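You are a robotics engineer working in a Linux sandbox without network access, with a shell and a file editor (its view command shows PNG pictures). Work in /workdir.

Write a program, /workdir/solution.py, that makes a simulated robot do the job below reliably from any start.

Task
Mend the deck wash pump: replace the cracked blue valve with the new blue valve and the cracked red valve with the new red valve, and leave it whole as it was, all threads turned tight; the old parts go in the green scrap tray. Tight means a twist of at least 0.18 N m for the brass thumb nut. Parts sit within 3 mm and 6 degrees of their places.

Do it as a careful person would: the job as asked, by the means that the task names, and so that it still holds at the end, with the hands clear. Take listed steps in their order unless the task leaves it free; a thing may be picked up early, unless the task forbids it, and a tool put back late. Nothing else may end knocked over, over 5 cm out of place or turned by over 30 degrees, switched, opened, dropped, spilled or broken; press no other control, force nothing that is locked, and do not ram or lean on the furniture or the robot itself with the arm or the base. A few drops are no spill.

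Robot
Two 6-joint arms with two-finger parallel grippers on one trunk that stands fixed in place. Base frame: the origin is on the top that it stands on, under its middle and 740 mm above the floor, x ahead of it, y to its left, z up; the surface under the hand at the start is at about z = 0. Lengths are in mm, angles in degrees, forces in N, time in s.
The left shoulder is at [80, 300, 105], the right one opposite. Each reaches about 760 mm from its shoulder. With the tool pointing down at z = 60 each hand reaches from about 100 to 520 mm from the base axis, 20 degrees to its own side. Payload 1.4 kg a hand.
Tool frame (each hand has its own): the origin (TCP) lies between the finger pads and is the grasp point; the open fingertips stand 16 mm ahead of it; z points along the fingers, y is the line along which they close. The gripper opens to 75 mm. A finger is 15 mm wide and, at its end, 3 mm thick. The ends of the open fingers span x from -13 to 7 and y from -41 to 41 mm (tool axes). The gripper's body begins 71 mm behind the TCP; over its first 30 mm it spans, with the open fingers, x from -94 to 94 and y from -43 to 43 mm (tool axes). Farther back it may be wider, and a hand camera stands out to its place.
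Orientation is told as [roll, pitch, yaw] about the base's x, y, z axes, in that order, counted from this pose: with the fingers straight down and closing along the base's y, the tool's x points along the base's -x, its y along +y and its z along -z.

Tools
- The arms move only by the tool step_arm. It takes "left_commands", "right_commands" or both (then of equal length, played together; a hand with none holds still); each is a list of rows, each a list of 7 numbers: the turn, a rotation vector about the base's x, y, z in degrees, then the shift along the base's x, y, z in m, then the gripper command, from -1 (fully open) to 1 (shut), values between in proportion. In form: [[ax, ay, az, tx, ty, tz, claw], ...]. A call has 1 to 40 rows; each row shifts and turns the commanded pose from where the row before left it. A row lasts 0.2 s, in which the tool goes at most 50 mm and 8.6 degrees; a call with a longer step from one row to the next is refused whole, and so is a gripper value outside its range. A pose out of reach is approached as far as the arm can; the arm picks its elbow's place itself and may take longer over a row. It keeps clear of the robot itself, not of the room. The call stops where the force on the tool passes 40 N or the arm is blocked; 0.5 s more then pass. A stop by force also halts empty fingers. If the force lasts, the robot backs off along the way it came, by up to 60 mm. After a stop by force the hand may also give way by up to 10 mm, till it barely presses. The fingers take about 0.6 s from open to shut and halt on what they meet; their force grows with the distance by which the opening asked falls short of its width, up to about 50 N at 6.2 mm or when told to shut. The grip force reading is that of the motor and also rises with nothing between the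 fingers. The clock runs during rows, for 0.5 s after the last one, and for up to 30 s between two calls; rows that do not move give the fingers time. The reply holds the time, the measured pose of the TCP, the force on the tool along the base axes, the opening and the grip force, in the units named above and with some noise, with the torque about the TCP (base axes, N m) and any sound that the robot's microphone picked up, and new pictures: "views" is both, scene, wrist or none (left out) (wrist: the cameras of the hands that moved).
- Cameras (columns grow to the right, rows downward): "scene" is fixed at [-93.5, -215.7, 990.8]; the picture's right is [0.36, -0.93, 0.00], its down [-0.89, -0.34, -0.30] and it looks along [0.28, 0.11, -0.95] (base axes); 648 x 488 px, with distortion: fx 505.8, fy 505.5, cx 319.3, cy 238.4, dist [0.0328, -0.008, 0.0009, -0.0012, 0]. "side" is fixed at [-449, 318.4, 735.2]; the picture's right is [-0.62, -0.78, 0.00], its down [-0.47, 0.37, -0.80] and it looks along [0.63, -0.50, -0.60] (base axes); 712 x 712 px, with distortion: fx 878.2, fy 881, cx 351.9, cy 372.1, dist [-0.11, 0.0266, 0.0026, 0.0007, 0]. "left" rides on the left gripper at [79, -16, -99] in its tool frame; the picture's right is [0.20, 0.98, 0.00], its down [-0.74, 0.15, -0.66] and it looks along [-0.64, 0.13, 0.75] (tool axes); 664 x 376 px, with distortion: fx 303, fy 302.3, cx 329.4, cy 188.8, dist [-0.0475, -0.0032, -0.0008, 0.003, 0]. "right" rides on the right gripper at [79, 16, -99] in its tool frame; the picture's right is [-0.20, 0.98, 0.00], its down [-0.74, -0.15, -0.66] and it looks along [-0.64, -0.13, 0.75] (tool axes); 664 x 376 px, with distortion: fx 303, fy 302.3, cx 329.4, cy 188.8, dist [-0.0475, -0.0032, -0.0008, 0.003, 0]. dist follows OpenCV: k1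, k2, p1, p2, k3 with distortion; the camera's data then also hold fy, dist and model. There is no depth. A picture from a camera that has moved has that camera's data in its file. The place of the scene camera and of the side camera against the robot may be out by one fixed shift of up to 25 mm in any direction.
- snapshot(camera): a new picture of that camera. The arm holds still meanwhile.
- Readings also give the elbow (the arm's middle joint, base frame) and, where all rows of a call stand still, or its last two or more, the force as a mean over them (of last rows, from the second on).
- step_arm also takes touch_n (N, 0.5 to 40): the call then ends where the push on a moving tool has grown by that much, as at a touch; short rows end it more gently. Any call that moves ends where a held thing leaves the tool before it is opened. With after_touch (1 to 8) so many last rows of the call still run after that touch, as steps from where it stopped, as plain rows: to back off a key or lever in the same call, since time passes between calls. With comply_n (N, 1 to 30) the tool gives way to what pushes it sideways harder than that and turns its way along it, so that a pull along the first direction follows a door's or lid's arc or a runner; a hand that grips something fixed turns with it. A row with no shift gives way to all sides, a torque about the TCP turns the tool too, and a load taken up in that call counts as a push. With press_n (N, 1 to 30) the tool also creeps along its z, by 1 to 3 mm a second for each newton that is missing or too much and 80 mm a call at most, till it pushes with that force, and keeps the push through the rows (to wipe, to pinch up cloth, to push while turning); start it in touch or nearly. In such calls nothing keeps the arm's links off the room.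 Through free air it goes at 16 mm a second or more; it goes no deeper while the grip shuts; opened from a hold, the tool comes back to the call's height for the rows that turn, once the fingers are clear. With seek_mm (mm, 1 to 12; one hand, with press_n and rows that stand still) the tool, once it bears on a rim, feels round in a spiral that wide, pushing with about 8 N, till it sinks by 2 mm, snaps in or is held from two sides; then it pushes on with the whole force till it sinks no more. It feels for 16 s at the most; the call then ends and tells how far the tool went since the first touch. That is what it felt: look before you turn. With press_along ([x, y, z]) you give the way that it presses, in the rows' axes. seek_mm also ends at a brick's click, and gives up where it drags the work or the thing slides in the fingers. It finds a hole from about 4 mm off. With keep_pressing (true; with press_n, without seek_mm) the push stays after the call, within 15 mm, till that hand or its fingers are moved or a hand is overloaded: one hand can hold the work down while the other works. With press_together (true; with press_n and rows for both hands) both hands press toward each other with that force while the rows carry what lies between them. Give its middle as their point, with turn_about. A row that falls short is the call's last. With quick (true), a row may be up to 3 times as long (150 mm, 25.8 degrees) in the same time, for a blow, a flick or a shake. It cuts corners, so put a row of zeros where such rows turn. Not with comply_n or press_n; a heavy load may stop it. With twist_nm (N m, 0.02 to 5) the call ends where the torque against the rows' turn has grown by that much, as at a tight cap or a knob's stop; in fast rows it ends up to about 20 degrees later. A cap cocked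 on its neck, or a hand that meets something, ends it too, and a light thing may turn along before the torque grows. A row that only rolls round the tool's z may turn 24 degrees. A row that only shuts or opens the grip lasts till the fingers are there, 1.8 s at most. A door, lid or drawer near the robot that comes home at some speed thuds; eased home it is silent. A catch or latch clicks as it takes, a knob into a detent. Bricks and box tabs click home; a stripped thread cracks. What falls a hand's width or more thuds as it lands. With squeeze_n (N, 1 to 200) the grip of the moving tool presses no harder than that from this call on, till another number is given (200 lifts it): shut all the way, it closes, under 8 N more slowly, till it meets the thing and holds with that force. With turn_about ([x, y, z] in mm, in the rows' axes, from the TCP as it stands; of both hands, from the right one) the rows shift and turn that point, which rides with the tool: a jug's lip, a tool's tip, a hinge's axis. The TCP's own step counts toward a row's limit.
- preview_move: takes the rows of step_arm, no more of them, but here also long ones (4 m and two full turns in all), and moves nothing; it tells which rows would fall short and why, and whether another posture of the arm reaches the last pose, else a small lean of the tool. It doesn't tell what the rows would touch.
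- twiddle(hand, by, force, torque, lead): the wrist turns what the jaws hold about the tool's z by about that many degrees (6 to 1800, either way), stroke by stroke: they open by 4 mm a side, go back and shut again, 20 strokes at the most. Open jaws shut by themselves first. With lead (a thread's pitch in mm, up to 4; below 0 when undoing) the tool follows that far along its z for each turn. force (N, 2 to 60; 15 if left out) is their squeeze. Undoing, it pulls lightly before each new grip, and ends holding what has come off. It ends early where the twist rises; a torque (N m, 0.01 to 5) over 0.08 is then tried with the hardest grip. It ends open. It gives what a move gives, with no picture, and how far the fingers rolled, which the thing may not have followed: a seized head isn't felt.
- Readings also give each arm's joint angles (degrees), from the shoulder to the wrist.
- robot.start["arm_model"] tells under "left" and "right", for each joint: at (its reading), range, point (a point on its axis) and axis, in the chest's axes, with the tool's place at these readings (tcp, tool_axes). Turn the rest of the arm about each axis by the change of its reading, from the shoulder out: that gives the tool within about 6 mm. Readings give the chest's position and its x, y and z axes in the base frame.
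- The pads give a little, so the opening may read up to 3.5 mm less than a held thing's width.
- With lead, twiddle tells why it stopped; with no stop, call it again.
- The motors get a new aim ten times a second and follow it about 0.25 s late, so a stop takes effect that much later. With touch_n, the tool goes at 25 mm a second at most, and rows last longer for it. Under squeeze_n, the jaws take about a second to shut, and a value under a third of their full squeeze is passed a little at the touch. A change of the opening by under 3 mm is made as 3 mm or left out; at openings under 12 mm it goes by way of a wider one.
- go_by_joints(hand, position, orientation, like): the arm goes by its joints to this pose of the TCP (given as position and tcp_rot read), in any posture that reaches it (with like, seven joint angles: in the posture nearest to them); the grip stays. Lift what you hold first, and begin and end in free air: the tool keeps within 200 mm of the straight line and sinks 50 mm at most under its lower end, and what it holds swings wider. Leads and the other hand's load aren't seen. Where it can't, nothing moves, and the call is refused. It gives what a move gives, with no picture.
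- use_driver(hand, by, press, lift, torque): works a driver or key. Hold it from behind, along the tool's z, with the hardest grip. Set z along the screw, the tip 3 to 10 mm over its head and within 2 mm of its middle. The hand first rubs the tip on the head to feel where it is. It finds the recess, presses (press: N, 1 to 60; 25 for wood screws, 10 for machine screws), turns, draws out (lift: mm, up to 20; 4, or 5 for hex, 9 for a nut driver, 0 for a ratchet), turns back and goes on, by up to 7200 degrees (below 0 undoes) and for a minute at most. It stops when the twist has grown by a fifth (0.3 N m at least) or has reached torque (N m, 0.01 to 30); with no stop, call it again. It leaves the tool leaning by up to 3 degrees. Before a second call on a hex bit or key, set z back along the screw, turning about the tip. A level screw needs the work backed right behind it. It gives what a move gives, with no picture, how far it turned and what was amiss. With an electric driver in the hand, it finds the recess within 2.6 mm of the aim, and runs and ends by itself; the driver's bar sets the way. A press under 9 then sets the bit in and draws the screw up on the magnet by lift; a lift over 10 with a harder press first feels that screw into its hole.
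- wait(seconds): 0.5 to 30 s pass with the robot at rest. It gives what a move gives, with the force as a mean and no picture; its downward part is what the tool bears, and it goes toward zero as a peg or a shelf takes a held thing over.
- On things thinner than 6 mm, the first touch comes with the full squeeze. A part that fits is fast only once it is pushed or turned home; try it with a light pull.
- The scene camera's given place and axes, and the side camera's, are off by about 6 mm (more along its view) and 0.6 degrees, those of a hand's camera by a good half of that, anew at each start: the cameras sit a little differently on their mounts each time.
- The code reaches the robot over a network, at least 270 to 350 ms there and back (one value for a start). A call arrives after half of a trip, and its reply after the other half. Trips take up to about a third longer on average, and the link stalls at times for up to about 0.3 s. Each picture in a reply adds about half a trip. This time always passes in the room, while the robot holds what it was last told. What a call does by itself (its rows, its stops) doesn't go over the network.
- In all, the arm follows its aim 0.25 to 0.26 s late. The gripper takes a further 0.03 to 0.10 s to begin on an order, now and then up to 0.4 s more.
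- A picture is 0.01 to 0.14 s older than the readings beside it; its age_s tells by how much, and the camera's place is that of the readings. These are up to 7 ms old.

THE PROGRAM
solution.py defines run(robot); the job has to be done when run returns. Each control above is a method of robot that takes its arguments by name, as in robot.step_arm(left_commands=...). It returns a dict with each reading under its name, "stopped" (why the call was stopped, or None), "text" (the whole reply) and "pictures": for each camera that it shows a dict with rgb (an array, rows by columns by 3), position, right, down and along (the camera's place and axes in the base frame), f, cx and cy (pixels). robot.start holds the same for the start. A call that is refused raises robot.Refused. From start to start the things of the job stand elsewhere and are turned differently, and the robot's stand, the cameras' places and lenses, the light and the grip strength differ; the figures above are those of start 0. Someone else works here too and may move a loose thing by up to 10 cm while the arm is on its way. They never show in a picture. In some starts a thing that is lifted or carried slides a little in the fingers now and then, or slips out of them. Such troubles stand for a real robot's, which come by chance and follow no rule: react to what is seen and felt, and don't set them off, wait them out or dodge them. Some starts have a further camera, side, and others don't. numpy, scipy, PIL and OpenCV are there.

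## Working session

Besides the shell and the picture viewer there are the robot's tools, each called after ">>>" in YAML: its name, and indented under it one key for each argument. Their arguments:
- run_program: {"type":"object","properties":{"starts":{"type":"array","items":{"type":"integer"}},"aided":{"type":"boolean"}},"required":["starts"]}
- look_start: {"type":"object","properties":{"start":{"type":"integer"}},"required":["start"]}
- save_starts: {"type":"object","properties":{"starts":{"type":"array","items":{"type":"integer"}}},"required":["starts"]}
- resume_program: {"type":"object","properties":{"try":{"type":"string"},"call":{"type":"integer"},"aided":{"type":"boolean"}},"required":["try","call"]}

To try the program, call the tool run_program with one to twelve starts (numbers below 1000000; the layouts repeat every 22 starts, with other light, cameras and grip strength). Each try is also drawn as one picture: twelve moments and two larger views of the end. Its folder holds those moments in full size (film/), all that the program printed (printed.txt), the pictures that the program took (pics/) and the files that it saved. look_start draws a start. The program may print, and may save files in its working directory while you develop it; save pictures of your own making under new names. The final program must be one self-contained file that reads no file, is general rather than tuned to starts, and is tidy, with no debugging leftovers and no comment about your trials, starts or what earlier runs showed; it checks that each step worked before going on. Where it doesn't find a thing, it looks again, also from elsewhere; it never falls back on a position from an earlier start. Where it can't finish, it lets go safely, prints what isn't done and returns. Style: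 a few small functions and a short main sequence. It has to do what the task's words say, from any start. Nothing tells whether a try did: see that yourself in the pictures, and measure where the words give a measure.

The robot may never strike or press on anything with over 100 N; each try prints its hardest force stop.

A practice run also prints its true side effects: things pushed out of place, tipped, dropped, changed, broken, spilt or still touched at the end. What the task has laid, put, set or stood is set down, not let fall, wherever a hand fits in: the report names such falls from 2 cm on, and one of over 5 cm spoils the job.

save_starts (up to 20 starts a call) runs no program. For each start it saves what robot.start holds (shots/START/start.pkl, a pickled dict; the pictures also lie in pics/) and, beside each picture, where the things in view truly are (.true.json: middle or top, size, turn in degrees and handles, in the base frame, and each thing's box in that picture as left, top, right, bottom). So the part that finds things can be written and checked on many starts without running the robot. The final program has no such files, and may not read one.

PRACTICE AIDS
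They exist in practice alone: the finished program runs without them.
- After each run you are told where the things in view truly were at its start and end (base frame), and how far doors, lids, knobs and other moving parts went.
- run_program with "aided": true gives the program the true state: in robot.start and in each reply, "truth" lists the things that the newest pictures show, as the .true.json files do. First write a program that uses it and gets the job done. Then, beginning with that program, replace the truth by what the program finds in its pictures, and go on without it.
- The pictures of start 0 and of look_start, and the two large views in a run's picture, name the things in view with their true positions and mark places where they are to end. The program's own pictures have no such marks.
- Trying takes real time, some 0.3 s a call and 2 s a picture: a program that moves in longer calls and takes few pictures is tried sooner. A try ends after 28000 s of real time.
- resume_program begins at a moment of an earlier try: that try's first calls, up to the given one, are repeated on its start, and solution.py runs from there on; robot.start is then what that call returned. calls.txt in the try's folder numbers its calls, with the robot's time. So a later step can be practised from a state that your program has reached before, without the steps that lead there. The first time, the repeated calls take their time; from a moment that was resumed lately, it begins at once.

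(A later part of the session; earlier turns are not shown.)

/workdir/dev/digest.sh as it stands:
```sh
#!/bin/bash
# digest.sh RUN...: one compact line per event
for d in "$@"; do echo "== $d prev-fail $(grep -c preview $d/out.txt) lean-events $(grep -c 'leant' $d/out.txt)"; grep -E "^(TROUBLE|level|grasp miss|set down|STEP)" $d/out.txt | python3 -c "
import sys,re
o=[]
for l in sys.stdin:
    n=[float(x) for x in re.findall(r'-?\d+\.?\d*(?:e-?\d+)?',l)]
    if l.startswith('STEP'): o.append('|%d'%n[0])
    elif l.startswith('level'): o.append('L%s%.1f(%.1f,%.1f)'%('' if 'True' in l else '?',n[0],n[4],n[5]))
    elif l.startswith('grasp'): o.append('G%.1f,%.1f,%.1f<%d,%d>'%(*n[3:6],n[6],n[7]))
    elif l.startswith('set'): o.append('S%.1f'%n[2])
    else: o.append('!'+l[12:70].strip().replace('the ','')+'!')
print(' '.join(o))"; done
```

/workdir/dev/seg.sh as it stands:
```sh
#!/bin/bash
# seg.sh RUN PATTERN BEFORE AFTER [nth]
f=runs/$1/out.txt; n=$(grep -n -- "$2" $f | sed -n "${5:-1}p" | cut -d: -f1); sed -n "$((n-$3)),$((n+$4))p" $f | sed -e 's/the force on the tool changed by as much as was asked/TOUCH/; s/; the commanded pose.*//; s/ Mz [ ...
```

```bash
cd /workdir; cat dev/h_job.py
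```

```text
# ---------------------------------------------------------------- picking up and putting down

YAWS, LEANS, SIDE_LEANS = np.arange(0, 360, 15), (0, 12, 24, 35, 45, -12, -24, -34), (0, -8, 8, -16, 16)
FLEX = 1.5  # mm by which the readings go on past a touch


def ground_of(thing):
    return apply(thing.pose, thing.shape.skin)[:, 2].min() if thing.toppled else thing.pose[2, 3]


def tip_height(thing):
    """How high over the ground the fingertips are to stand when they shut on the thing."""
    return max(thing.grip.tips, apply(thing.pose, thing.grip.middle * UP)[2] - 10.5 - ground_of(thing))


def grasps(thing):
    """Tool poses round the resting thing, and how unwelcome each is."""
    pose, grip = thing.pose, thing.grip
    place, lying = apply(pose, grip.middle * UP), 25 < tilt(pose) < 155
    tips, poses, costs = ground_of(thing) + tip_height(thing), [], []
    for lean, side in itertools.product(LEANS, (0,) if thing.shape is HEAD else SIDE_LEANS):
        hand = TOOL_DOWN @ turn(y=-lean) @ turn(x=side) @ shift(1.7 * (thing.shape is not NUT) + lean / 20, side / 10, 8 - FINGER_END)
        lowest = apply(hand, [(x, 0, FINGER_END) for x in FINGER[0][1:3]])[:, 2].min() - abs(side) * grip.opening / 145
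        hand[2, 3] += tips - lowest
        for yaw in (0, 180, -10, 10, 170, 190) if lying else YAWS:
            poses.append(shift(*place[:2]) @ turn(z=yaw_of(pose) + yaw) @ hand)
            if thing.toppled:
                cost = 20 + 20 * pose[:3, 2] @ poses[-1][:3, 2] + abs(lean) / 20 + (abs(wrap(yaw, 180)) / 3 if lying else -abs(lean) / 6)
            else:
                cost = (lean / 13) ** 2 + {VALVE: abs(wrap(yaw, 60)) / 10, NUT: 12 * bool(lean or side), HEAD: 0}[thing.shape]
            costs.append(cost + (side / 5) ** 2)
    return np.array(poses), np.array(costs)


def headroom(thing, pose):
    """How high the thing has to be lifted from this pose to be clear of what stands round it."""
    return 30 if pose[2, 3] < 50 else {NUT: 15, VALVE: 30, HEAD: 45}[thing.shape]


def yaws_in_place(thing):
    return YAWS if thing.shape is VALVE else np.array([0])


def awkwardness(arm, thing, holds, target):
    """How awkward each hold (a tool pose in the thing's frame, at all yaws in turn) is at the target."""
    costs = arm.rate(target @ holds, headroom(thing, target), thing.grip.opening, thing)[0]
    return costs if thing.shape is HEAD else costs.reshape(-1, len(YAWS)).min(1).repeat(len(YAWS))


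def pick(arm, thing, target=None):
    """Take the thing up, with a grasp that also serves at the target; a small thing's level is felt first."""
    def goal(height):
        return shift(*thing.middle - middle + height * UP) @ goals[index]

    thing.grip, planned, middle = thing.grips[int(thing.toppled)], thing.pose, thing.middle
    goals, costs = grasps(thing)
    if target is not None and not thing.toppled:
        costs += np.minimum(awkwardness(arm, thing, inv(planned) @ goals, target), 30 if thing.shape is HEAD else 12)
    if thing.shape is VALVE:
        goals, costs = np.vstack([goals @ shift(x) for x in (0, -4.5, 4)]), np.r_[costs, costs + 3, costs + 3]
    costs += sum(3 * likeness(tried, goals) for tried in thing.tried)
    feel = 0 if thing.shape is HEAD or thing.carrier is arm.bench.pump else tip_height(thing) - thing.grip.ledge
    arm.opening = thing.grip.opening
    index, lift = arm.approach(shift(z=-feel) @ goals, costs, headroom(thing, planned), thing.grip.opening, thing)
    thing.tried.append(goals[index])
    for height in (min(lift - feel, 75 + 60 * goals[index][2, 0]), 20):
        arm.settle(goal(height), 1.2)
        look_at(arm, thing, snapshot(arm))
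        if norm(thing.middle - middle) > 20 or norm((thing.pose - planned)[:3, 2]) > 0.5:
            raise Trouble(f"the {thing.name} is not where it was")
        if not arm.has_room(goal(-feel), thing):
            raise Trouble(f"there is no room for this grasp on the {thing.name}")
    arm.settle(goal(18), 0.8)
    touched = arm.lower(goal(-feel - 7 if feel else 0))
    level = (arm.pose - goal(-feel))[2, 3] + FLEX
    log("level", touched, level, to_twist(inv(goal(0)) @ arm.pose))
    if touched and level > 8 or feel and not touched:
        raise Trouble(f"the fingers do not feel the {thing.lose()} where it seems to be")
    if feel:
        thing.put(shift(z=level) @ thing.pose, thing.carrier)
        arm.move(goal(1), step=5)
    see_closely(arm, thing)
    arm.rebase()
    arm.move(goal(0), step=2, touch_n=8)
    log("grasp miss", to_twist(inv(goal(0)) @ arm.pose), "lean", np.degrees(np.arcsin(-goal(0)[2, :2])).round(), "lift", lift)
    close_on(arm, thing)
    arm.rise(lift - feel)


def see_closely(arm, thing):
    view = snapshot(arm)
    if thing.carrier is arm.bench.pump:
        see_pump(arm, view)
    if not sight(arm, view, thing, 0.5):
        raise Trouble(f"the {thing.name} is not between the fingers")


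def close_on(arm, thing):
    """Shut the fingers on the thing, which comes to lie square and midway between them."""
    if abs(arm.grip(0, squeeze_n=thing.grip.squeeze) - thing.grip.width) > 3:
        arm.grip(thing.grip.opening)
        raise Trouble(f"the fingers missed the {thing.lose()}")
    thing.put(thing.pose, arm)
    thing.tried.clear()
    middle = apply(thing.local, thing.grip.middle * UP)
    if thing.shape is not HEAD:
        thing.local = shift(*middle) @ turn(y=heading(thing.local[[2, 0], 2])) @ shift(z=-thing.grip.middle)
    thing.taken = thing.local = shift(y=-middle[1]) @ thing.local


def bring(arm, targets, costs):
    """Carry the load to above the best of these poses; that pose and the height above it."""
    thing = arm.load
    sight_load(arm, snapshot(arm))
    index, lift = arm.approach(np.array(targets) @ inv(thing.local), costs, headroom(thing, targets[0]), thing.grip.opening, thing)
    return targets[index], lift


def let_go(arm, rest, carrier, lift):
    """Open the fingers on a load that rests about at this pose, and see that it stays there."""
    thing = arm.load
    thing.put(rest, carrier)
    arm.grip(thing.grip.opening)
    arm.rise(min(lift, 24))
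    try:
        look_at(arm, thing, snapshot(arm))
    finally:
        arm.rise(lift - 24)


def set_down(arm, places, carrier=None, tilts=None):
    """Put the load down at the best of these places, at the least of these tilts that the hand can manage."""
    thing = arm.load
    tilts = tilts or [min((0, *thing.tilts), key=lambda angle: abs(angle - tilt(thing.pose)))]
    rests = [laid for laid in map(thing.laid, {sign * angle for angle in tilts for sign in (-1, 1)}) if tilt(laid @ inv(thing.local)) > 130]
    target, lift = bring(arm, [shift(*place) @ turn(z=yaw) @ laid for laid in rests for place in places for yaw in YAWS],
                         [tilt(laid) / 3 + rank / 4 for laid in rests for rank in range(len(places)) for _ in YAWS])
    arm.settle(shift(z=30) @ target @ inv(thing.local), 2)
    view = snapshot(arm)
    sight_load(arm, view)
    if carrier:
        before = carrier.middle
        look_at(arm, carrier, view)
        if norm(carrier.middle - before) > 12:
            raise Trouble(f"the {carrier.name} is not where it was")
        target = shift(*carrier.middle - before) @ target
    arm.lower(shift(z=-8) @ target @ inv(thing.local))
    log("set down", thing.name, (thing.pose - target)[:3, 3], "tilt", tilt(target))
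    if thing.pose[2, 3] > target[2, 3] + 9:
        arm.rise(lift)
        arm.bench.bare[norm(TABLE - target[:3, 3], axis=1) < 30] = False
        raise Trouble(f"the {thing.name} met something on its way down")
    let_go(arm, shift(*(thing.pose - target)[:2, 3]) @ target, carrier, lift)


def fetch(arm, thing, target=None):
    """Get the thing into the hand with a hold that serves at the target; to that end it may be stood elsewhere first."""
    def serves():
        if thing.shape is NUT:
            return tilt(thing.local) > 174
        return awkwardness(arm, thing, np.array([turn(z=yaw) for yaw in yaws_in_place(thing)]) @ inv(thing.local), target).min() < np.inf

    for _ in range(6):
        locate(arm, thing)
        if arm.load is thing and not thing.toppled and serves():
            return
        if arm.load is thing:
            set_down(arm, free_spots(arm, thing), tilts=range(0, 181, 10))
        else:
            pick(arm, thing, target)
    raise Trouble(f"the {thing.name} will not stand up")


def line_up(arm, local, height):
    """Hold the load at this height over a pose on the pump, as seen in one picture of both; the tool's pose down there."""
    thing = arm.load
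    for attempt in range(4):
        view = snapshot(arm)
        seen = see_pump(arm, view)
        sight_load(arm, view)
        miss = to_twist(inv(seen @ local @ shift(z=height)) @ thing.pose)
        log("line up", thing.name, miss)
        if attempt == 3 or norm(miss[3:5]) + abs(miss[2]) * (thing.shape is HEAD) < 0.8 and abs(miss[5]) < 2.5:
            return seen @ local @ inv(thing.local)
        arm.settle(arm.eased(seen @ local @ shift(z=height) @ inv(thing.local)), 0.6)


def fit_in(arm):
    """Put the load into its place on the pump."""
    thing, pump = arm.load, arm.bench.pump
    yaws = yaws_in_place(thing)
    target, lift = bring(arm, [pump.pose @ thing.home @ turn(z=yaw) for yaw in yaws], 3.0 * (yaws % 60 > 0))
    local = inv(pump.pose) @ target
    arm.settle(target @ shift(z=thing.entry + 12) @ inv(thing.local), 2)
    for attempt in range(3):
        level = line_up(arm, local, thing.entry + 4)[2, 3]
        arm.lower(shift(z=level - arm.pose[2, 3] - 4) @ arm.pose)
        log("fit in", thing.name, to_twist(inv(pump.pose @ local) @ thing.pose))
        if arm.pose[2, 3] > level + 4:
            arm.send(arm.still(3), press_n=8, seek_mm=4, press_along=[0, 0, -1])
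            arm.goal = arm.told
            log("sought", thing.name, to_twist(inv(pump.pose @ local) @ thing.pose))
        if arm.pose[2, 3] < level + 4:
            let_go(arm, pump.pose @ local, pump, lift)
            log("fitted", thing.name, to_twist(inv(thing.home) @ thing.local))
            if thing.at_home:
                return
            break
        arm.rise(level + thing.entry + 4 - arm.pose[2, 3])
    raise Trouble(f"the {thing.name} does not go into its place")


# ---------------------------------------------------------------- the nuts

SWEEP, PITCH, NUT_GRIP = 120, 1.0, NUT_KIND.grips[0]
LEAD = PITCH * 2 * SWEEP / 360


def over_stud(arm, nut, height, roll):
    """The tool round the nut's stud, set for a nut that stands so high over its home."""
    place = apply(arm.bench.pump.pose @ nut.home, (NUT_GRIP.tips + FINGER_END + height) * UP)
    return arm.eased(pointing_down(place, arm.bearing(place) + roll))


def stroke(arm, nut, heights, rolls, step=22):
    """Rows that roll the tool round the stud."""
    shares = np.linspace(0, 1, int(abs(rolls[1] - rolls[0]) / step) + 2)[1:]
    poses = [over_stud(arm, nut, np.interp(t, (0, 1), heights), np.interp(t, (0, 1), rolls)) for t in shares]
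    return arm.rows(arm.solve(poses), turning=24)


def wind_back(arm, nut, height, roll):
    """Open the fingers and roll back for the next stroke."""
    rows = arm.rows(arm.solve([over_stud(arm, nut, height, -roll)])) + arm.still()
    arm.opening = 36
    arm.send(rows + arm.still() + stroke(arm, nut, (height, height), (-roll, roll)) + arm.still())
    arm.goal[2, 3] = arm.told[2, 3]
    arm.rebase(0.3)
    arm.opening = 0


def comes_off(arm, nut, height, roll):
    """Whether the gripped nut follows a light pull."""
    for pull, limit in ((3.5, -3.5), (6.5, -5)):
        arm.move(over_stud(arm, nut, height + pull, roll), step=1.8)
        if arm.reading("ft_force")[2] < limit:
            return False
    return True


def reach_stud(arm, nut, height, roll):
    """Bring the open fingers down round a nut that is on its stud."""
    arm.opening, nut.grip = NUT_GRIP.opening, NUT_GRIP
    if not arm.travel(arm.solve([over_stud(arm, nut, height + 24, roll)])[0]):
        raise Trouble(f"the {arm.side} hand finds no way to the nut")
    for above in (24, 14):
        arm.settle(over_stud(arm, nut, height + above, roll), 1.5)
        see_pump(arm, snapshot(arm))
    arm.settle(over_stud(arm, nut, height, roll))


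def unscrew(arm, nut):
    """Turn the nut off its stud and hold it above."""
    height = (nut.local - nut.home)[2, 3]
    reach_stud(arm, nut, height + 0.5, -SWEEP)
    arm.bench.pump.doubt(2)
    arm.opening = 0
    for _ in range(16):
        arm.send(arm.still() + stroke(arm, nut, (height + 0.5, height + 0.5 + LEAD), (-SWEEP, SWEEP)) + arm.still(), squeeze_n=NUT_GRIP.squeeze)
        if abs(arm.reading("grip_width") - NUT_GRIP.width) > 4:
            raise Trouble(f"the fingers missed the {nut.lose()}")
        height = min(height + LEAD, 7)
        nut.local = nut.home @ shift(z=height)
        if height > 5 and comes_off(arm, nut, height + 0.5, SWEEP):
            nut.put(nut.pose @ shift(z=6), arm)
            nut.taken = nut.local
            arm.rise(16)
            return
        wind_back(arm, nut, height + 0.5, -SWEEP)
    raise Trouble("the nut does not come off")


def start_thread(arm, nut):
    """Set the held nut on its stud and turn it until a light pull no longer lifts it."""
    pump = arm.bench.pump
    if not arm.travel(arm.solve([over_stud(arm, nut, nut.entry + 18, SWEEP)])[0]):
        raise Trouble(f"the {arm.side} hand finds no way to the stud")
    arm.settle(over_stud(arm, nut, nut.entry + 10, SWEEP), 2)
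    local = nut.home @ turn(z=yaw_of(inv(pump.pose) @ nut.pose))
    level = line_up(arm, local, nut.entry + 3)[2, 3]
    arm.lower(shift(z=level - arm.pose[2, 3] + nut.entry - 6) @ arm.pose, 4)
    height = (arm.pose - over_stud(arm, nut, 0, SWEEP))[2, 3]
    log("on stud", to_twist(inv(pump.pose @ local) @ nut.pose), height)
    for count in range(3):
        arm.send(stroke(arm, nut, (height - 0.5, height - 0.5 - LEAD), (SWEEP, -SWEEP)) + arm.still())
        log("first stroke", (arm.pose - over_stud(arm, nut, height, -SWEEP))[2, 3])
        if not comes_off(arm, nut, height - LEAD, -SWEEP):
            nut.put(pump.pose @ nut.home @ shift(z=5), pump)
            return height - LEAD
        arm.send(stroke(arm, nut, (height + 5, height + 5), (-SWEEP, SWEEP)) + arm.still())
        arm.move(over_stud(arm, nut, height - 1, SWEEP), step=1.5)
    raise Trouble("the nut does not take the thread")


def run_down(arm, nut, height):
    """Turn the nut down its stud until it bears on the head."""
    for count in range(14):
        wind_back(arm, nut, height, SWEEP)
        low = max(height - LEAD, 0)
        if arm.send(arm.still() + stroke(arm, nut, (height, low), (SWEEP, -SWEEP)) + arm.still(), squeeze_n=NUT_GRIP.squeeze, twist_nm=0.12):
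            nut.local = nut.home
            return
        height = low
    raise Trouble("the nut does not draw tight")


def tighten(arm, nut):
    """Turn the nut on in small steps until the wrist bears a good deal more than the twist that is asked for."""
    for attempt in range(4):
        arm.grip(36)
        arm.rebase()
        roll = wrap(heading(-arm.pose[:, 0]) - arm.bearing(nut.pose[:, 3]))
        arm.send(stroke(arm, nut, (0.5, 0.5), (roll, 30)) + arm.still())
        arm.settle(over_stud(arm, nut, 0.5, 30))
        arm.grip(0, squeeze_n=45)
        arm.send(arm.still(3))
        for roll in range(24, -40, -6):
            arm.move(over_stud(arm, nut, 0.5, roll))
            if arm.reading("wrist_torque")[2] > 0.33:
                arm.grip(NUT_GRIP.opening)
                arm.rise(26)
                return
    raise Trouble("the nut does not draw tight")


# ---------------------------------------------------------------- the job

def park(arm, thing):
    """Take a nut or the head off the pump and stand it on a free place."""
    locate(arm, thing)
    spots = free_spots(arm, thing)
    if thing.shape is NUT and thing.carrier is arm.bench.pump:
        unscrew(arm, thing)
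    if arm.load is not thing:
        pick(arm, thing)
    set_down(arm, spots)


def scrap(arm, valve):
    tray = arm.bench.tray
    locate(arm, tray)
    locate(arm, valve)
    places = apply(tray.pose, [(x, 0, TRAY_FLOOR) for x in (-23, 23)])
    if valve.carrier not in (tray, arm):
        pick(arm, valve)
    if valve.carrier is arm:
        set_down(arm, places, tray)
    if valve.carrier is not tray:
        raise Trouble(f"the {valve.name} is not in the tray")


def check_scrap(arm, *valves):
    """Look afresh where the tray and the valves are, and put back any that is not in it."""
    for thing in (*valves, arm.bench.tray):
        if thing.pose is not None and thing is not arm.load:
            thing.lose()
    for valve in valves:
        scrap(arm, valve)


def mount(arm, thing):
    locate(arm, thing)
    if not thing.at_home:
        fetch(arm, thing, arm.bench.pump.pose @ thing.home)
        fit_in(arm)


def fasten(arm, nut):
    locate(arm, nut)
    if nut.carrier is arm.bench.pump:
        height = (nut.local - nut.home)[2, 3]
        reach_stud(arm, nut, height, -SWEEP)
    else:
        fetch(arm, nut)
        height = start_thread(arm, nut)
    arm.bench.pump.doubt(2)
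    run_down(arm, nut, height)
    tighten(arm, nut)
    look_at(arm, nut, snapshot(arm))
    log("nut", to_twist(inv(nut.home) @ nut.local))
    if not nut.at_home:
        raise Trouble("the nut is not down on the head")


def persist(step, arm, *things):
    """Do a step; if it goes wrong, take it up again from where things then stand."""
    outward = 0
    for attempts_left in range(11, -1, -1):
        try:
            arm.other.tuck(outward)
            return step(arm, *things)
        except Trouble as trouble:
            log("TROUBLE", trouble)
            if not attempts_left:
                raise
            arm.back_off()
            if isinstance(trouble, OutOfReach):
                withdraw(arm)
                arm, outward = arm.other, 75


def withdraw(arm):
    """Stand any load down, on a free place or else right where it is, and draw the hand back."""
    with contextlib.suppress(Trouble):
        if arm.load:
            set_down(arm, free_spots(arm, arm.load))
    with contextlib.suppress(Trouble):
        if arm.load:
            arm.lower(shift(z=-arm.load.pose[2, 3] - 8) @ arm.pose)
            arm.load.lose()
            arm.back_off()
        arm.tuck()


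def plan(bench):
    """The steps of the job, each with the arm that is to try it first and the things that it concerns."""
    left, right, (left_nut, right_nut) = bench.left, bench.right, bench.nuts
    return [(get_bearings, right), (locate, right, bench.tray, *bench.new),
            (park, right, right_nut), (park, left, left_nut), (park, left, bench.head),
            (scrap, right, bench.old[0]), (mount, right, bench.new[0]),
            (scrap, right, bench.old[1]), (mount, right, bench.new[1]),
            (mount, left, bench.head), (fasten, left, left_nut), (fasten, right, right_nut),
            (check_scrap, right, *bench.old)]


def run(robot):
    bench = Bench(robot)
    steps = plan(bench)
    try:
        for arm in bench.arms:
            arm.draw_back()
        while steps:
            persist(*steps[0])
            steps.pop(0)
        print("The pump is mended and the cracked valves are in the scrap tray.")
    except Trouble as trouble:
        print(f"Stopped, because {trouble}. Not done:")
        for step, _, *things in steps:
            print("-", step.__name__.replace("_", " "), ", ".join(thing.name for thing in things))
    for arm in bench.arms:
        withdraw(arm)
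```

```bash
cd /workdir; cat dev/f_arm.py
```

```text
# ---------------------------------------------------------------- moving

class Trouble(Exception):
    """A step of the job that went wrong."""


class OutOfReach(Trouble):
    """A step that the other arm may be better placed for."""


def pointing_down(position, yaw):
    """The tool upright at this place, with its camera looking toward the yaw."""
    return shift(*position) @ turn(z=yaw) @ TOOL_DOWN


def crowding(gaps):
    return 6 * np.exp(-np.maximum(gaps, -8) / 8).sum(-1)


def likeness(pose, poses):
    """How alike (0 to 1) the poses are turned."""
    return np.exp(-norm(to_twist(inv(pose) @ poses)[:, :3], axis=1) / 20)


class Arm:
    """One arm, moved and read in true poses."""

    TUCKED = np.array([0.0, -22, 105, 84, 90, 0])
    LIFTS = np.array([0, 15, 30, 48, 75, 105, 135])

    def __init__(self, bench, side):
        self.bench, self.side, self.joints = bench, side, bench.calibration.joints[side]
        self.opening, self.goal = OPEN, self.told

    def reading(self, name):
        return self.bench.reply[f"{self.side}_{name}"]

    @property
    def angles(self):
        return np.array(self.reading("joint angles"))[self.joints.used]

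    @property
    def told(self):
        rotation = Rotation.from_euler("xyz", self.reading("tcp_rot"), degrees=True).as_matrix()
        return pose_of(self.reading("position"), rotation) @ TOOL_DOWN

    @property
    def errors(self):
        return self.bench.calibration.errors(self.side)

    @property
    def pose(self):
        return self.joints.correction(self.angles, self.errors) @ self.told

    @property
    def load(self):
        return next((thing for thing in self.bench.things if thing.carrier is self), None)

    @property
    def other(self):
        return next(arm for arm in self.bench.arms if arm is not self)

    def bearing(self, place):
        return heading(place[:2] - self.joints.foot[:2])

    def solve(self, poses):
        return self.joints.solve(poses, self.errors)

    def eased(self, pose, slack=1.0):
        """The pose, with the fingers swung outward about their tips as little as the wrist's range needs."""
        frame, leans = shift(*apply(pose, (0, 0, 8))) @ turn(z=self.bearing(pose[:, 3])), np.arange(0, 31, 6)
        wrist = self.solve([frame @ turn(y=-lean) @ inv(frame) @ pose for lean in leans])[:, 3]
        lean = np.interp(slack - self.joints.range[3, 1], -wrist, leans)
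        return frame @ turn(y=-lean) @ inv(frame) @ pose

    def rows(self, postures, step=25.0, turning=8.0):
        """Rows that lead on from the last goal through these joint readings."""
        if self.joints.slack(postures).min() < -4:
            raise Trouble(f"the {self.side} arm does not reach that far")
        rows = []
        for goal in self.joints.forward(postures):
            rotation, way = to_twist(goal @ inv(self.goal))[:3], goal[:3, 3] - self.goal[:3, 3]
            count = int(max(norm(way) / step, norm(rotation) / turning) + 1)
            rows += [[*map(float, rotation / count), *map(float, way / count / 1000), self.claw]] * count
            self.goal = goal
        return rows

    @property
    def claw(self):
        return 1 - 2 * self.opening / OPEN

    def still(self, count=1):
        return [[0.0] * 6 + [self.claw]] * count

    def send(self, rows, **options):
        """Play the rows; whether they ended at a touch or a twist that the options ask for."""
        if max(norm(row[:3]) for row in rows) > 8.5:
            options["quick"] = True
        for first in range(0, len(rows), 40):
            reply = self.bench.call("step_arm", **{f"{self.side}_commands": rows[first:first + 40]}, **options)
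            stopped = reply["stopped"] or ""
            if stopped or "out of reach" in reply["text"]:
                self.goal = self.told
            if stopped:
                break
        mishap = "body" in stopped or stopped and "asked" not in stopped and "seek_mm" not in options
        if mishap:
            self.bench.call("wait", seconds=1)
        if self.load and self.reading("grip_width") < self.load.grip.width - 7:
            raise Trouble(f"the {self.load.lose()} has left the fingers")
        if mishap:
            raise Trouble(stopped)
        return bool(stopped)

    def move(self, *poses, step=25.0, **options):
        return self.send(self.rows(self.solve(poses), step) + self.still(), **options)

    def rebase(self, share=1.0):
        """In free air, let the next rows also take up this share of what the soft joints have left over."""
        self.goal = self.goal @ from_twist(to_twist(inv(self.goal) @ self.told) * share)

    def settle(self, pose, within=0.9, step=12.0):
        """Go to the pose through free air, as closely as the joints' friction lets."""
        for _ in range(3):
            self.move(pose, step=step, touch_n=10)
            miss = to_twist(inv(pose) @ self.pose)
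            miss = norm(miss[3:]) + norm(miss[:3]) * 0.5
            self.rebase(1 if miss > 2.5 else 0.6)
            if miss < within:
                return
            if norm(self.reading("ft_force")) > 12:
                break
        if miss > 7:
            raise Trouble(f"the {self.side} hand is held up on its way")

    def lower(self, pose, touch=6):
        """Go down to the pose, but stop at a touch; whether there was one."""
        way = np.linspace(0, (self.pose - pose)[2, 3], 4, endpoint=False)[::-1]
        return self.move(*[shift(z=height) @ pose for height in way], step=2.5, touch_n=touch)

    def rise(self, height):
        """Go straight up, as far as the joints let."""
        postures = self.solve([self.eased(shift(z=z) @ self.pose) for z in np.linspace(0, height, int(abs(height) / 25) + 2)[1:]])
        postures = postures[np.logical_and.accumulate(self.joints.slack(postures) > 0)]
        if height > 0 and len(postures):
            self.goal = self.told
            self.send(self.rows(postures, 10) + self.still())
            self.rebase()

    def back_off(self):
        """After a mishap, open the fingers unless they carry something, and get clear."""
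        with contextlib.suppress(Trouble):
            if not self.load:
                self.grip(max(self.opening, 42))
            self.rise(min(40, 180 - self.pose[2, 3]))

    def grip(self, opening, **options):
        self.opening = opening
        self.send(self.still(), **options)
        return self.reading("grip_width")

    def limbs(self, postures):
        """The foot, shoulder, upper arm, forearm and hand, each as two ends and a radius."""
        foot, links = self.joints.foot, self.joints.links(postures)
        shoulder, elbow, wrist, hand = (links[k][:, None, :3] @ np.r_[self.joints.points[k], 1] for k in (1, 2, 3, 4))
        return [(foot, foot + 90 * UP, 52), (shoulder, shoulder + UP, 38), (shoulder, elbow, 19), (elbow, wrist, 52),
                (hand, self.joints.forward(postures)[:, None, :3, 3], 102)]

    def gaps(self, postures, opening=None, target=None):
        """How near the arm comes to each obstacle in each posture; its load counts, unless it is the target.

        The robot keeps clear of itself by its readings, so those gaps are also reckoned without the calibration."""
        if len(postures) > 200:
            return np.vstack([self.gaps(part, opening, target) for part in np.array_split(postures, len(postures) // 150 + 1)])
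        skin = [hand_skin(round(opening or self.reading("grip_width")))]
        if self.load not in (None, target):
            skin.append(apply(self.load.local, self.load.shape.skin))
        points, told = (np.vstack(skin) @ poses[:, :3, :3].transpose(0, 2, 1) + poses[:, None, :3, 3]
                        for poses in (self.joints.bent(postures, self.errors), self.joints.forward(postures)))
        *limbs, (elbow, wrist, _), (hand, _, _) = self.limbs(postures)
        forearm = np.hstack([elbow + (wrist - elbow) * np.linspace(0, 1, 9)[:, None], hand])
        gaps = [points[..., 2].min(-1), WALL_Y - np.maximum(points[..., 1].max(-1), forearm[..., 1].max(-1) + 40)]
        for shape, pose in self.bench.scenery(target, self.load):
            gaps += list(np.minimum(shape.gaps(apply(inv(pose), points)), shape.gaps(apply(inv(pose), forearm), 45)))
        gaps += [segment_distance(told, *ends).min(-1) - radius for *ends, radius in limbs + self.other.limbs(self.other.angles[None])]
        gaps += [segment_distance(forearm, *POLE_AXIS).min(-1) - 75, *STAND.gaps(points), *STAND.gaps(told, -2)]
        return np.array(gaps).T

    def previewed(self, postures):
        """Whether the robot itself finds all these postures in reach, one after the other."""
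        goal, rows = self.goal, self.rows(postures, 999, 999)
        self.goal = goal
        return "fall short" not in self.bench.call("preview_move", **{f"{self.side}_commands": rows})["text"]

    def has_room(self, goal, target):
        """Whether the hand can come down to the goal at the target."""
        postures = self.solve([shift(z=lift) @ goal for lift in (20, 10, 0)])
        return self.joints.slack(postures).min() > 0 and self.gaps(postures, None, target)[:, 1:].min() > -2 and self.previewed(postures)

    def route(self, goal, then=()):
        """Postures on a clear way to the goal, straight or by way of tucked ones; None if there is none."""
        if self.joints.slack(goal) < 0:
            return None
        start, ways = self.angles, []
        first, last = (np.r_[end[0], self.TUCKED[1:5], end[5]] for end in (start, goal))
        square = [np.r_[end[0], self.TUCKED[1:]] for end in (start, goal)]
        for vias in ([], [first], [last], [first, last], square, [first, *square, last]):
            stations = [start, *vias, goal]
            way = np.vstack([start] + [np.linspace(a, b, int(norm((b - a) * (1, 1.3, 1.3, 1, 1, 0.4)) / 7) + 2)[1:]
                                       for a, b in zip(stations, stations[1:])])
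            gaps = self.gaps(way)
            if np.all(gaps.min(0) > np.minimum(gaps[[0, -1]].min(0) - 1, 7)):
                ways.append((len(way) / 8 + crowding(gaps.min(0)), way[1:]))
        for _, way in sorted(ways, key=lambda w: w[0])[:2]:
            if self.previewed(np.vstack([way[::-1][::len(way) // 25 + 1][::-1], *then])):
                return way
        return None

    def travel(self, posture, then=()):
        """Go to the posture on a clear way, if there is one and the postures to follow are in reach too."""
        way = self.route(posture, then)
        if way is not None:
            self.send(self.rows(way, 25 if self.load else 35) + self.still())
            self.rebase()
        return way is not None

    def tuck(self, outward=0):
        """Draw the hand in, high over the table and swung by so many degrees away from the other arm, if there is room."""
        posture = self.TUCKED + outward * np.array([self.joints.sense * np.sign(self.joints.foot[1]), 0.33, -0.3, 0, 0, 0])
        if self.gaps(posture[None]).min() < 0:
            posture = self.TUCKED
        if np.abs(self.angles - posture).max() > 5:
            self.travel(posture)

    def draw_back(self):
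        """Leave the first posture sideways and with the fingers shut, since something may stand close beside them."""
        self.grip(0)
        self.move(shift(y=self.joints.foot[1] / 10) @ self.pose)
        self.tuck(8)
        self.grip(OPEN)

    def rate(self, goals, least, opening, target):
        """For each goal, how awkward it is to come down to it from at least so high, and the postures of that way."""
        lines = self.solve([shift(z=lift) @ goal for goal in goals for lift in self.LIFTS]).reshape(len(goals), -1, 6)
        slack = np.minimum.accumulate(self.joints.slack(lines), 1)
        free = slack > 2.5
        gaps = self.gaps(np.vstack([self.angles, lines[free]]), opening, target)
        room = np.full((*free.shape, gaps.shape[1]), -1.0)
        room[free] = gaps[1:]
        room[..., 0] += 4 * free
        room = np.minimum.accumulate(room, 1)
        costs = crowding(room) + 2 * crowding(room[..., -2 * len(STAND.corners):])
        costs += 5 / np.maximum(slack, 2.5) + (135 - self.LIFTS) / 60 + np.abs(lines[:, :1, 5]) / 80
        costs[(room.min(-1) < 0) | (self.LIFTS < least)] = np.inf
        return costs.min(1), [line[level::-1] for line, level in zip(lines, costs.argmin(1))]

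    def approach(self, goals, costs, least, opening, target):
        """Go to above the best of the goals that is in reach; its index and the height above it."""
        costs, lines = np.array(costs, float), {}
        for _ in range(80):
            while costs.argmin() not in lines:
                fresh = [k for k in np.argsort(costs, kind="stable") if k not in lines][:72]
                awkward, found = self.rate(goals[fresh], least, opening, target)
                costs[fresh] += awkward
                lines.update(zip(fresh, found))
            index = costs.argmin()
            if costs[index] == np.inf:
                break
            if self.travel(lines[index][0], lines[index][1:]):
                return index, self.LIFTS[len(lines[index]) - 1]
            costs += 3 * likeness(goals[index], goals)
            costs[index] = np.inf
        raise OutOfReach(f"the {self.side} hand finds no way in for the {target.name}")
```

```bash
cd /workdir; bash dev/digest.sh runs/029_start57 runs/029_start74 runs/029_start81; cat dev/dbg.py | head -90
```

```text
== runs/029_start57 prev-fail 86 lean-events 0
|0 |1 |2 S-4.8 |3 S-3.3 |4 L?2.3(-0.6,-0.4) G0.1,0.8,-0.1<24,0> S-1.8 |5 L?1.7(0.4,-0.1) G-0.7,-0.5,-0.0<12,0> S7.5 |6 L1.3(0.1,0.1) G-1.2,0.1,-0.6<-12,0> !new blue valve has left fingers! !new blue valve is not where it was! !new blue valve is not where it was! !new blue valve is not where it was! !new blue valve is not where it was! L2.9(-0.1,0.5) G-0.8,-1.0,-0.5<-12,0> |7 L?2.3(0.1,0.1) G0.5,0.0,0.1<12,0> S6.6 |8 L0.9(0.5,2.0) G-0.2,0.3,-0.6<0,8> !new red valve has left fingers! L6.3(-0.3,1.0) G-1.4,0.1,-0.3<24,0> !fingers missed new red valve! !right hand finds no way in for new red valve! !left hand finds no way in for new red valve! !right hand finds no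 way in for new red valve! !left hand finds no way in for new red valve! !right hand finds no way in for new red valve! !left hand finds no way in for new red valve! !right hand finds no way in for new red valve! !left hand finds no way in for new red valve! !right hand finds no way in for new red valve! !left hand finds no way in for new red valve!
== runs/029_start74 prev-fail 4 lean-events 0
|0 |1 |2 S-3.2 |3 S-4.2 |4 L?2.0(-0.3,0.5) G0.1,0.6,0.0<12,0> S-3.2 |5 L?2.5(-0.4,1.3) G0.7,0.9,-0.9<12,0> S1.8 |6 !new blue valve is not where it was! !new blue valve is not where it was! !new blue valve is not where it was! !new blue valve is not where it was! L5.1(2.0,0.2) G-1.4,0.2,-0.6<-34,7> |7 L?2.7(-0.9,-0.6) G-0.6,0.1,0.6<12,0> S3.3 |8 L0.3(-0.7,1.8) G-0.6,-0.4,-0.2<0,8> |9 L?2.1(-0.4,0.4) G0.4,0.2,0.4<12,0> |10 L3.2(-1.3,1.7) G-0.7,-0.5,-0.6<0,0> |11 L2.0(-0.6,-0.8) G-0.9,-0.3,-0.2<0,0> |12
== runs/029_start81 prev-fail 15 lean-events 0
|0 |1 |2 S-1.8 |3 S-1.8 |4 L?0.9(1.0,0.0) G-0.1,-0.2,-0.1<12,0> S-2.2 |5 L?1.4(0.1,-0.0) G-0.7,0.6,0.5<12,0> S2.7 |6 !e is no room for this grasp on new blue valve! L2.2(0.1,-0.1) G0.1,0.0,-0.6<-34,7> !new blue valve has left fingers! L3.2(-0.1,0.4) G-0.2,0.3,-0.2<-34,0> S1.8 L-1.2(1.2,-0.8) G0.6,0.3,-0.9<12,0> |7 L?1.0(0.3,0.1) G-0.7,-0.8,-0.0<12,0> S4.3 |8 L-0.6(0.3,0.4) G-0.1,-0.6,0.0<-12,0> |9 L?2.2(0.7,0.4) G0.3,0.3,0.0<12,0> |10 L0.7(0.2,0.5) G-1.2,0.1,-0.1<0,0> |11 L4.4(0.3,-0.3) G0.6,-0.0,-0.0<0,0> |12
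import sys; sys.path.insert(0,'/workdir/dev')
import lib,pickle,os,time,traceback
np.set_printoptions(precision=2,suppress=True,linewidth=200)
LOG=open('out.txt','w',buffering=1); NCALL=[0]; NPIC=[0]; T0=time.time(); TRUTH=[None]
def log(*a): print(*a,file=LOG)
class Rec:
    def __init__(s,robot): s.r=robot; s.start=robot.start; s.Refused=robot.Refused; s.f=open('log.pkl','wb'); s.put('start',{},robot.start)
    def put(s,n,k,r): pickle.dump((n,k,r),s.f); s.f.flush()
    def __getattr__(s,n):
        def f(**k):
            r=getattr(s.r,n)(**k); s.put(n,k,r); NCALL[0]+=1
            if r.get('truth') and n=='snapshot': TRUTH[0]=r['truth']
            h=k.get('hand') or ('left' if 'left_commands' in k else 'right'); o={a:b for a,b in k.items() if 'commands' not in a and a!='hand'}
            if n=='preview_move':
                if 'short' in r['text']: log(f"  #{NCALL[0]} preview {len(k[h+'_commands'])}",r['text'][22:150])
            elif n!='snapshot' and h+'_position' in r: log(f"  #{NCALL[0]} {n[:4]} {h[0]} {len(k.get(h+'_commands',[]))} {o or ''} t{r['time_s']} p{r[h+'_position']} F{r[h+'_ft_force']} Mz {r[h+'_wrist_torque'][2]} w{r[h+'_grip_width']}",lib.extra(r).replace('the force on the tool changed by as much as was asked; the commanded pose now lies on the row\'s line, as far along as the tool got','TOUCH')[:330])
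            return r
        return f
def DEBUG(view,text,*items,thing=None,pose=None,marks=None):
    if thing is not None and TRUTH[0]:
        c=apply(pose,(0,0,thing.height/2)); t=[t for t in TRUTH[0] if thing.name in t['name'] and 'centre' in t]
        if t: t=min(t,key=lambda t:norm(t['centre']-c)); text+=f" true {t['centre']} y{t['yaw']:.0f} t{t['tilt']} err {(c-t['centre']).round(1)}"
    NPIC[0]+=1; log(f'[d{NPIC[0]:03d} #{NCALL[0]}]',text); os.makedirs('dbg',exist_ok=True); s=2
    im=cv2.resize((255*(view.rgb/255.)**.75).astype(np.uint8),None,fx=s,fy=s,interpolation=cv2.INTER_CUBIC)
    dot=lambda u,v,c,r=10: cv2.circle(im,(int(round(((u+.5)*s-.5)*16)),int(round(((v+.5)*s-.5)*16))),r,c,-1,cv2.LINE_AA,4)
    for k,(sh,po) in enumerate(items[:1]):
        for u,v in view.contour(sh,po,items[1:])[1]: dot(u,v,(0,255,0))
    if marks:
        for (u,v),ok in zip(view.project(marks[0]),marks[1]): dot(u,v,(0,200,0) if ok else (255,0,0),30)
    cv2.imwrite(f'dbg/d{NPIC[0]:03d}.jpg',im[...,::-1],[cv2.IMWRITE_JPEG_QUALITY,85])
def keep(b,k):
    C={id(None):None,id(b.pump):'pump',id(b.tray):'tray',id(b.left):'left',id(b.right):'right'}
    pickle.dump(dict(step=k,reply={a:v for a,v in b.reply.items() if a!='pictures'},call=NCALL[0],time=b.reply['time_s'],cal=(b.calibration.values,b.calibration.covariance),model=b.reply['arm_model'],arms=[(a.opening,a.goal) for a in b.arms],bare=b.bare,
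        things=[(C[id(t.carrier)],t.local,t.last,t.grip and tuple(t.grip)) for t in b.things]),open(f'state{k}.pkl','wb')); log('KEEP',k,'at call',NCALL[0],'t',b.reply['time_s'],'real',round(time.time()-T0),'cpu',round(time.process_time()))
def restore(path,robot):
    d=pickle.load(open(path,'rb')); robot.start={**d.get('reply',{}),**robot.start,'arm_model':d['model']}; b=Bench(robot); b.calibration.values,b.calibration.covariance=d['cal']; b.bare=d['bare']
    for a,(o,g) in zip(b.arms,d['arms']): a.opening,a.goal=o,g
    b.reply={**d.get('reply',{}),**b.reply}
    for t,(c,l,la,g) in zip(b.things,d['things']): t.carrier,t.local,t.last,t.grip,t.taken=c and getattr(b,c),l,la,g and Grip(*g),l
    return b,d['step']
def dev_run(robot,state=None,last=99,steps=None):
    robot=Rec(robot); b,first=restore(state,robot) if state else (Bench(robot),0)
    try:
        for arm in b.arms*(not state): arm.draw_back()
        for k,s in list(enumerate((steps or plan)(b)))[first:last]:
            keep(b,k); log('STEP',k,s[0].__name__,s[-1].name if len(s)>2 else ''); persist(*s)
        keep(b,k+1); print('done')
    except Exception: log(traceback.format_exc()); print('FAILED step',k,traceback.format_exc()[-150:])
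    if last==99:
        for arm in b.arms: withdraw(arm)
```

```bash
cd /workdir; W=190 bash dev/seg.sh 029_start74 "^STEP 6" 0 62 | grep -v "step r" | head -50
```

```text
STEP 6 mount new blue valve
[d048 #205] new blue valve 0.01 1 col 0.00 t0 d [-2.88  2.36  0.17] true [-23.0, -72.0, 13.0] y-66 t0 err [86.1 -4.4 -0.3]
[d049 #205] new blue valve 0.00 0 col 0.00 t0 d [0. 0. 0.] true [-23.0, -72.0, 13.0] y-66 t0 err [205.2  58.7  89.5]
[d050 #205] new blue valve 0.01 1 col 0.00 t0 d [-2.88  2.36  0.17] true [-23.0, -72.0, 13.0] y-66 t0 err [86.1 -4.4 -0.3]
TROUBLE the new blue valve is not where it was
[d051 #212] bare
[d052 #212] new blue valve 0.24 7 col 0.00 t0 d [1.6 0.  0. ] true [-23.0, -72.0, 13.0] y-66 t0 err [206.8  58.7  89.5]
[d053 #212] new blue valve 0.30 17 col 0.90 t0 d [ 1.29 -0.24  0.  ] true [-23.0, -72.0, 13.0] y-66 t0 err [ 1.8  9.4 -0.5]
[d054 #212] new blue valve 0.19 7 col 0.77 t90 d [19.82  2.57 -0.  ] true [-23.0, -72.0, 13.0] y-66 t0 err [-3.8  7.5 -1.3]
[d055 #212] new blue valve 0.26 10 col 0.77 t110 d [ 5.65 -2.4   0.  ] true [-23.0, -72.0, 13.0] y-66 t0 err [ 5.5 11.  -2.2]
[d056 #212] new blue valve 0.55 12 col 0.89 t180 d [-1.15 -0.5  -0.  ] true [-23.0, -72.0, 13.0] y-66 t0 err [-0.7  9.1 -1.3]
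[d057 #216] new blue valve 0.18 3 col 0.00 t0 d [-4.71 -7.21  0.  ] true [-23.0, -72.0, 13.0] y-66 t0 err [200.5  51.5  89.5]
TROUBLE the new blue valve is not where it was
[d058 #223] bare
[d059 #223] new blue valve 0.00 0 col 0.00 t0 d [0. 0. 0.] true [-23.0, -72.0, 13.0] y-66 t0 err [205.2  58.7  89.5]
[d060 #223] new blue valve 0.54 23 col 0.51 t0 d [4.39 2.52 0.  ] true [-23.0, -72.0, 13.0] y-66 t0 err [-0.1 12.  -0.5]
[d061 #223] new blue valve 0.33 10 col 0.48 t90 d [ 7.79 -5.42  0.  ] true [-23.0, -72.0, 13.0] y-66 t0 err [ 0.3 12.3 -1.3]
[d062 #223] new blue valve 0.49 13 col 0.51 t110 d [ 8.39 -4.27  0.  ] true [-23.0, -72.0, 13.0] y-66 t0 err [ 1.1 12.9 -2.2]
[d063 #223] new blue valve 0.44 13 col 0.48 t180 d [-1.34 -2.67 -0.  ] true [-23.0, -72.0, 13.0] y-66 t0 err [-5.8  6.8 -1.3]
  #224 preview 17 short: row 16, 17 (row 16: the arm would meet the robot's body; short by 17.0 mm and 0.0 degrees; no clear posture reaches the l
  #225 preview 18 short: row 17, 18 (row 17: the arm would meet the robot's body; short by 17.0 mm and 0.0 degrees; no clear posture reaches the l
[d064 #230] new blue valve 0.00 0 col 0.00 t0 d [0. 0. 0.] true [-23.0, -72.0, 13.0] y-66 t0 err [205.2  58.7  89.5]
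[d065 #230] new blue valve 0.35 27 col 0.88 t0 d [-1.35 -0.41  0.  ] true [-23.0, -72.0, 13.0] y-66 t0 err [-3.8 10.2 -0.5]
[d066 #230] new blue valve 0.17 9 col 0.72 t90 d [ 9.97 -8.24 -0.  ] true [-23.0, -72.0, 13.0] y-66 t0 err [-2.2 14.6 -1.3]
[d067 #230] new blue valve 0.30 15 col 0.75 t110 d [16.39  2.78  0.  ] true [-23.0, -72.0, 13.0] y-66 t0 err [-7.6  6.9 -2.2]
[d068 #230] new blue valve 0.48 19 col 0.81 t180 d [ 2.83  0.34 -0.  ] true [-23.0, -72.0, 13.0] y-66 t0 err [ 0.4 11.  -1.3]
[d069 #230] new blue valve 0.48 19 col 0.83 t180 d [-0.36 -0.08 -0.91] true [-23.0, -72.0, 13.0] y-66 t0 err [-0.  10.9 -2.2]
TROUBLE the new blue valve is not where it was
[d070 #236] new blue valve 0.07 1 col 0.00 t0 d [-8.62 -7.54  0.  ] true [-23.0, -72.0, 13.0] y-66 t0 err [196.6  51.2  89.5]
[d071 #236] new blue valve 0.29 26 col 0.70 t0 d [-0.68 -4.66 -0.  ] true [-23.0, -72.0, 13.0] y-66 t0 err [ 0.4 20.7 -0.5]
[d072 #236] new blue valve 0.19 13 col 0.69 t90 d [  9.48 -19.8   -0.  ] true [-23.0, -72.0, 13.0] y-66 t0 err [-3.4 18.  -1.3]
[d073 #236] new blue valve 0.26 14 col 0.69 t110 d [  4.17 -22.69  -0.  ] true [-23.0, -72.0, 13.0] y-66 t0 err [-1.2 13.2 -2.2]
[d074 #236] new blue valve 0.13 8 col 0.64 t180 d [-3.83 -2.15 -0.  ] true [-23.0, -72.0, 13.0] y-66 t0 err [-2.7 23.3 -1.3]
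[d075 #236] new blue valve 0.33 34 col 0.78 t0 d [ -3.67 -11.08   5.42] true [-23.0, -72.0, 13.0] y-66 t0 err [-3.3  9.7  4.9]
TROUBLE the new blue valve is not where it was
  #239 preview 25 short: row 24, 25 (row 24: the arm would meet the robot's body; short by 9.0 mm and 0.0 degrees; no clear posture reaches the la
  #240 preview 26 short: row 25, 26 (row 25: the arm would meet the robot's body; short by 10.0 mm and 0.0 degrees; no clear posture reaches the l
```

```bash
cd /workdir; cat dev/crop.py dev/mont.py; cat dev/b_model.py | head -150
```

```text
import sys,cv2,numpy as np
# crop.py cols size zoom file... : crops round the green overlay
cols,size,zoom=int(sys.argv[1]),int(sys.argv[2]),float(sys.argv[3]); out=[]
for f in sys.argv[4:]:
    im=cv2.imread(f); g=(im[...,1].astype(int)-np.maximum(im[...,0],im[...,2])>90); v,u=np.nonzero(g)
    c=(np.median(u),np.median(v)) if len(u) else (im.shape[1]/2,im.shape[0]/2)
    t=cv2.resize(cv2.getRectSubPix(im,(size,size),c),None,fx=zoom,fy=zoom,interpolation=cv2.INTER_CUBIC); cv2.putText(t,f.split('/')[1][4:]+' '+f[-8:-4],(2,12),0,.45,(0,255,255)); out.append(t)
out+=[out[0]*0]*(-len(out)%cols); cv2.imwrite('/workdir/view/m.png',np.vstack([np.hstack(out[i:i+cols]) for i in range(0,len(out),cols)]))
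import sys
from PIL import Image, ImageDraw
def mont(out,files,cols=2,scale=1.0):
    ims=[Image.open(f).convert('RGB') for f in files]
    ims=[i.resize((int(i.width*scale),int(i.height*scale)),Image.LANCZOS) for i in ims]
    w=max(i.width for i in ims);h=max(i.height for i in ims)
    W=Image.new('RGB',(w*cols,h*((len(ims)+cols-1)//cols)))
    for k,i in enumerate(ims):
        ImageDraw.Draw(i).text((3,3),files[k].split('/')[-1],fill=(0,255,0))
        W.paste(i,((k%cols)*w,(k//cols)*h))
    W.save(out)
if __name__=='__main__':
    mont('/workdir/view/m.png',sys.argv[3:],int(sys.argv[1]),float(sys.argv[2]))
# ---------------------------------------------------------------- the things, each in its own frame (mm)

STUD_X, STUD_TOP, SEAT_X, SEAT_FLOOR, BODY_TOP, HEAD_TOP = 58.0, 129.0, 23.0, 90.0, 100.0, 122.0
PORT_X, PORT_Y, PORT_Z, NUT_HEIGHT, TRAY_FLOOR = 23.0, -46.0, 88.6, 15.3, 4.0
ENDS = (-STUD_X, STUD_X)
BODY_SOLIDS = [prism(73.9, 34.05, 6.2, 77, BODY_TOP), prism(69.5, 52.1, 0.3, 8.4, 8.6), cylinder(34.2, 8.6, 77),
               *[apply(shift(x, 0, PORT_Z) @ turn(x=90), cylinder(7.6, 34, 56.8)) for x in (-PORT_X, PORT_X)]]
HEAD_SOLIDS = [prism(73.85, 27.85, 6, 0, 22), cylinder(16.7, 22, 40, bevel=1.5)]
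CLOSED_SOLIDS = BODY_SOLIDS + [solid + (0, 0, BODY_TOP) for solid in HEAD_SOLIDS]

NUT = Shape([cylinder(13.55, 6, NUT_HEIGHT), cylinder(7.5, 0, 6)], rings=[(0, 0, NUT_HEIGHT, 3.46), (0, 0, 0, 3.46)])
VALVE = Shape([cylinder(11.8, 1.8, 11.5, bevel=1), hexagon(7.2, 11.5, 24.2)], rings=[(0, 0, 11.5, 10.9)])
HEAD = Shape(HEAD_SOLIDS, rings=[(x, 0, 22, 3.46) for x in ENDS])
TRAY = Shape([prism(55, 44.7, 5.5, 0, 25)])
TRAY_WALLS = Shape([], plain=[box(xs, ys, (0, 25)) for s in (-1, 1)
                              for xs, ys in (((-55, 55), (40 * s, 45 * s)), ((50 * s, 55 * s), (-45, 45)))])
LEAFLET = Shape([[(x, y, z) for x, z in ((0, 0), (149, 262), (193, 0)) for y in (-210, 210)]])
OPEN_PUMP = Shape(BODY_SOLIDS + [cylinder(2.8, BODY_TOP, STUD_TOP) + (x, 0, 0) for x in ENDS],
                  rings=[(x, 0, BODY_TOP, 13.26) for x in (-SEAT_X, SEAT_X)])
CLOSED_PUMP = Shape(CLOSED_SOLIDS)
WHOLE_PUMP = Shape(CLOSED_SOLIDS + [NUT.corners[0] + (x, 0, HEAD_TOP) for x in ENDS],
                   rings=[(x, 0, HEAD_TOP + NUT_HEIGHT, 3.46) for x in ENDS])

# ---------------------------------------------------------------- the robot's own shape

OPEN, FINGER_END = 75.0, 16.0
# A finger's cross sections in the tool frame: z, near x, far x, inner y, outer y.
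FINGER = [(14.4, 6.2, -4.7, 0, 2.7), (0, 6.3, -17.7, 0, 5.3), (-12.5, 6.5, -29, 0.8, 7.4), (-48, 6.5, -61, 3, 22)]
POLE_AXIS = np.array([(0.0, 0, 105), (-190, 0, 700)])
POLE = Shape([], plain=[cylinder(48, 0, 42), cylinder(30, 42, 105), np.vstack([cylinder(18, 0, 0) + end for end in POLE_AXIS])])
STAND = Shape([], plain=POLE.corners + [prism(46, 115, 46, 0, 61) + (61, y, 0) for y in (-300, 300)])
WALL_Y = 440
TABLE = np.array([(x, y, 0.0) for x in range(-150, 400, 10) for y in range(-520, WALL_Y, 10)])


@functools.lru_cache(None)
def fingers(opening):
    """The gripper at this opening, in the tool frame."""
    solids, plain = [], [box((-94, 10), (-52, 52), (-80, -63))]
    for side in (-1, 1):
        cuts = [[(x, side * (y + opening / 2), z) for x, y in ((near, inner), (near, outer), (far, inner), (far, inner + 1))]
                for z, near, far, inner, outer in FINGER]
        solids += [a + b for a, b in zip(cuts, cuts[1:])]
        plain.append(box((7, -90), side * (np.array([3, 24]) + opening / 2), (-48, -70)))
    return Shape(solids, plain=plain, seamless=True)


@functools.lru_cache(None)
def hand_skin(opening):
    """Points on the room that the gripper, its camera and the wrist take up, in the tool frame."""
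    solids = [box((-94, 10), (-40, 40), (-100, -63)), box((72, 94), (-28, 28), (-120, -96)), cylinder(31, -250, -75) + (-44, 0, 0)]
    for side in (-1, 1):
        cuts = [box((near, far), side * (np.array([inner, outer]) + opening / 2), [z]) for z, near, far, inner, outer in FINGER]
        solids += [*map(np.vstack, zip(cuts, cuts[1:])), box((7, -92), side * (np.array([3, 24]) + opening / 2), (-48, -75))]
    return Shape([], plain=solids).skin
```

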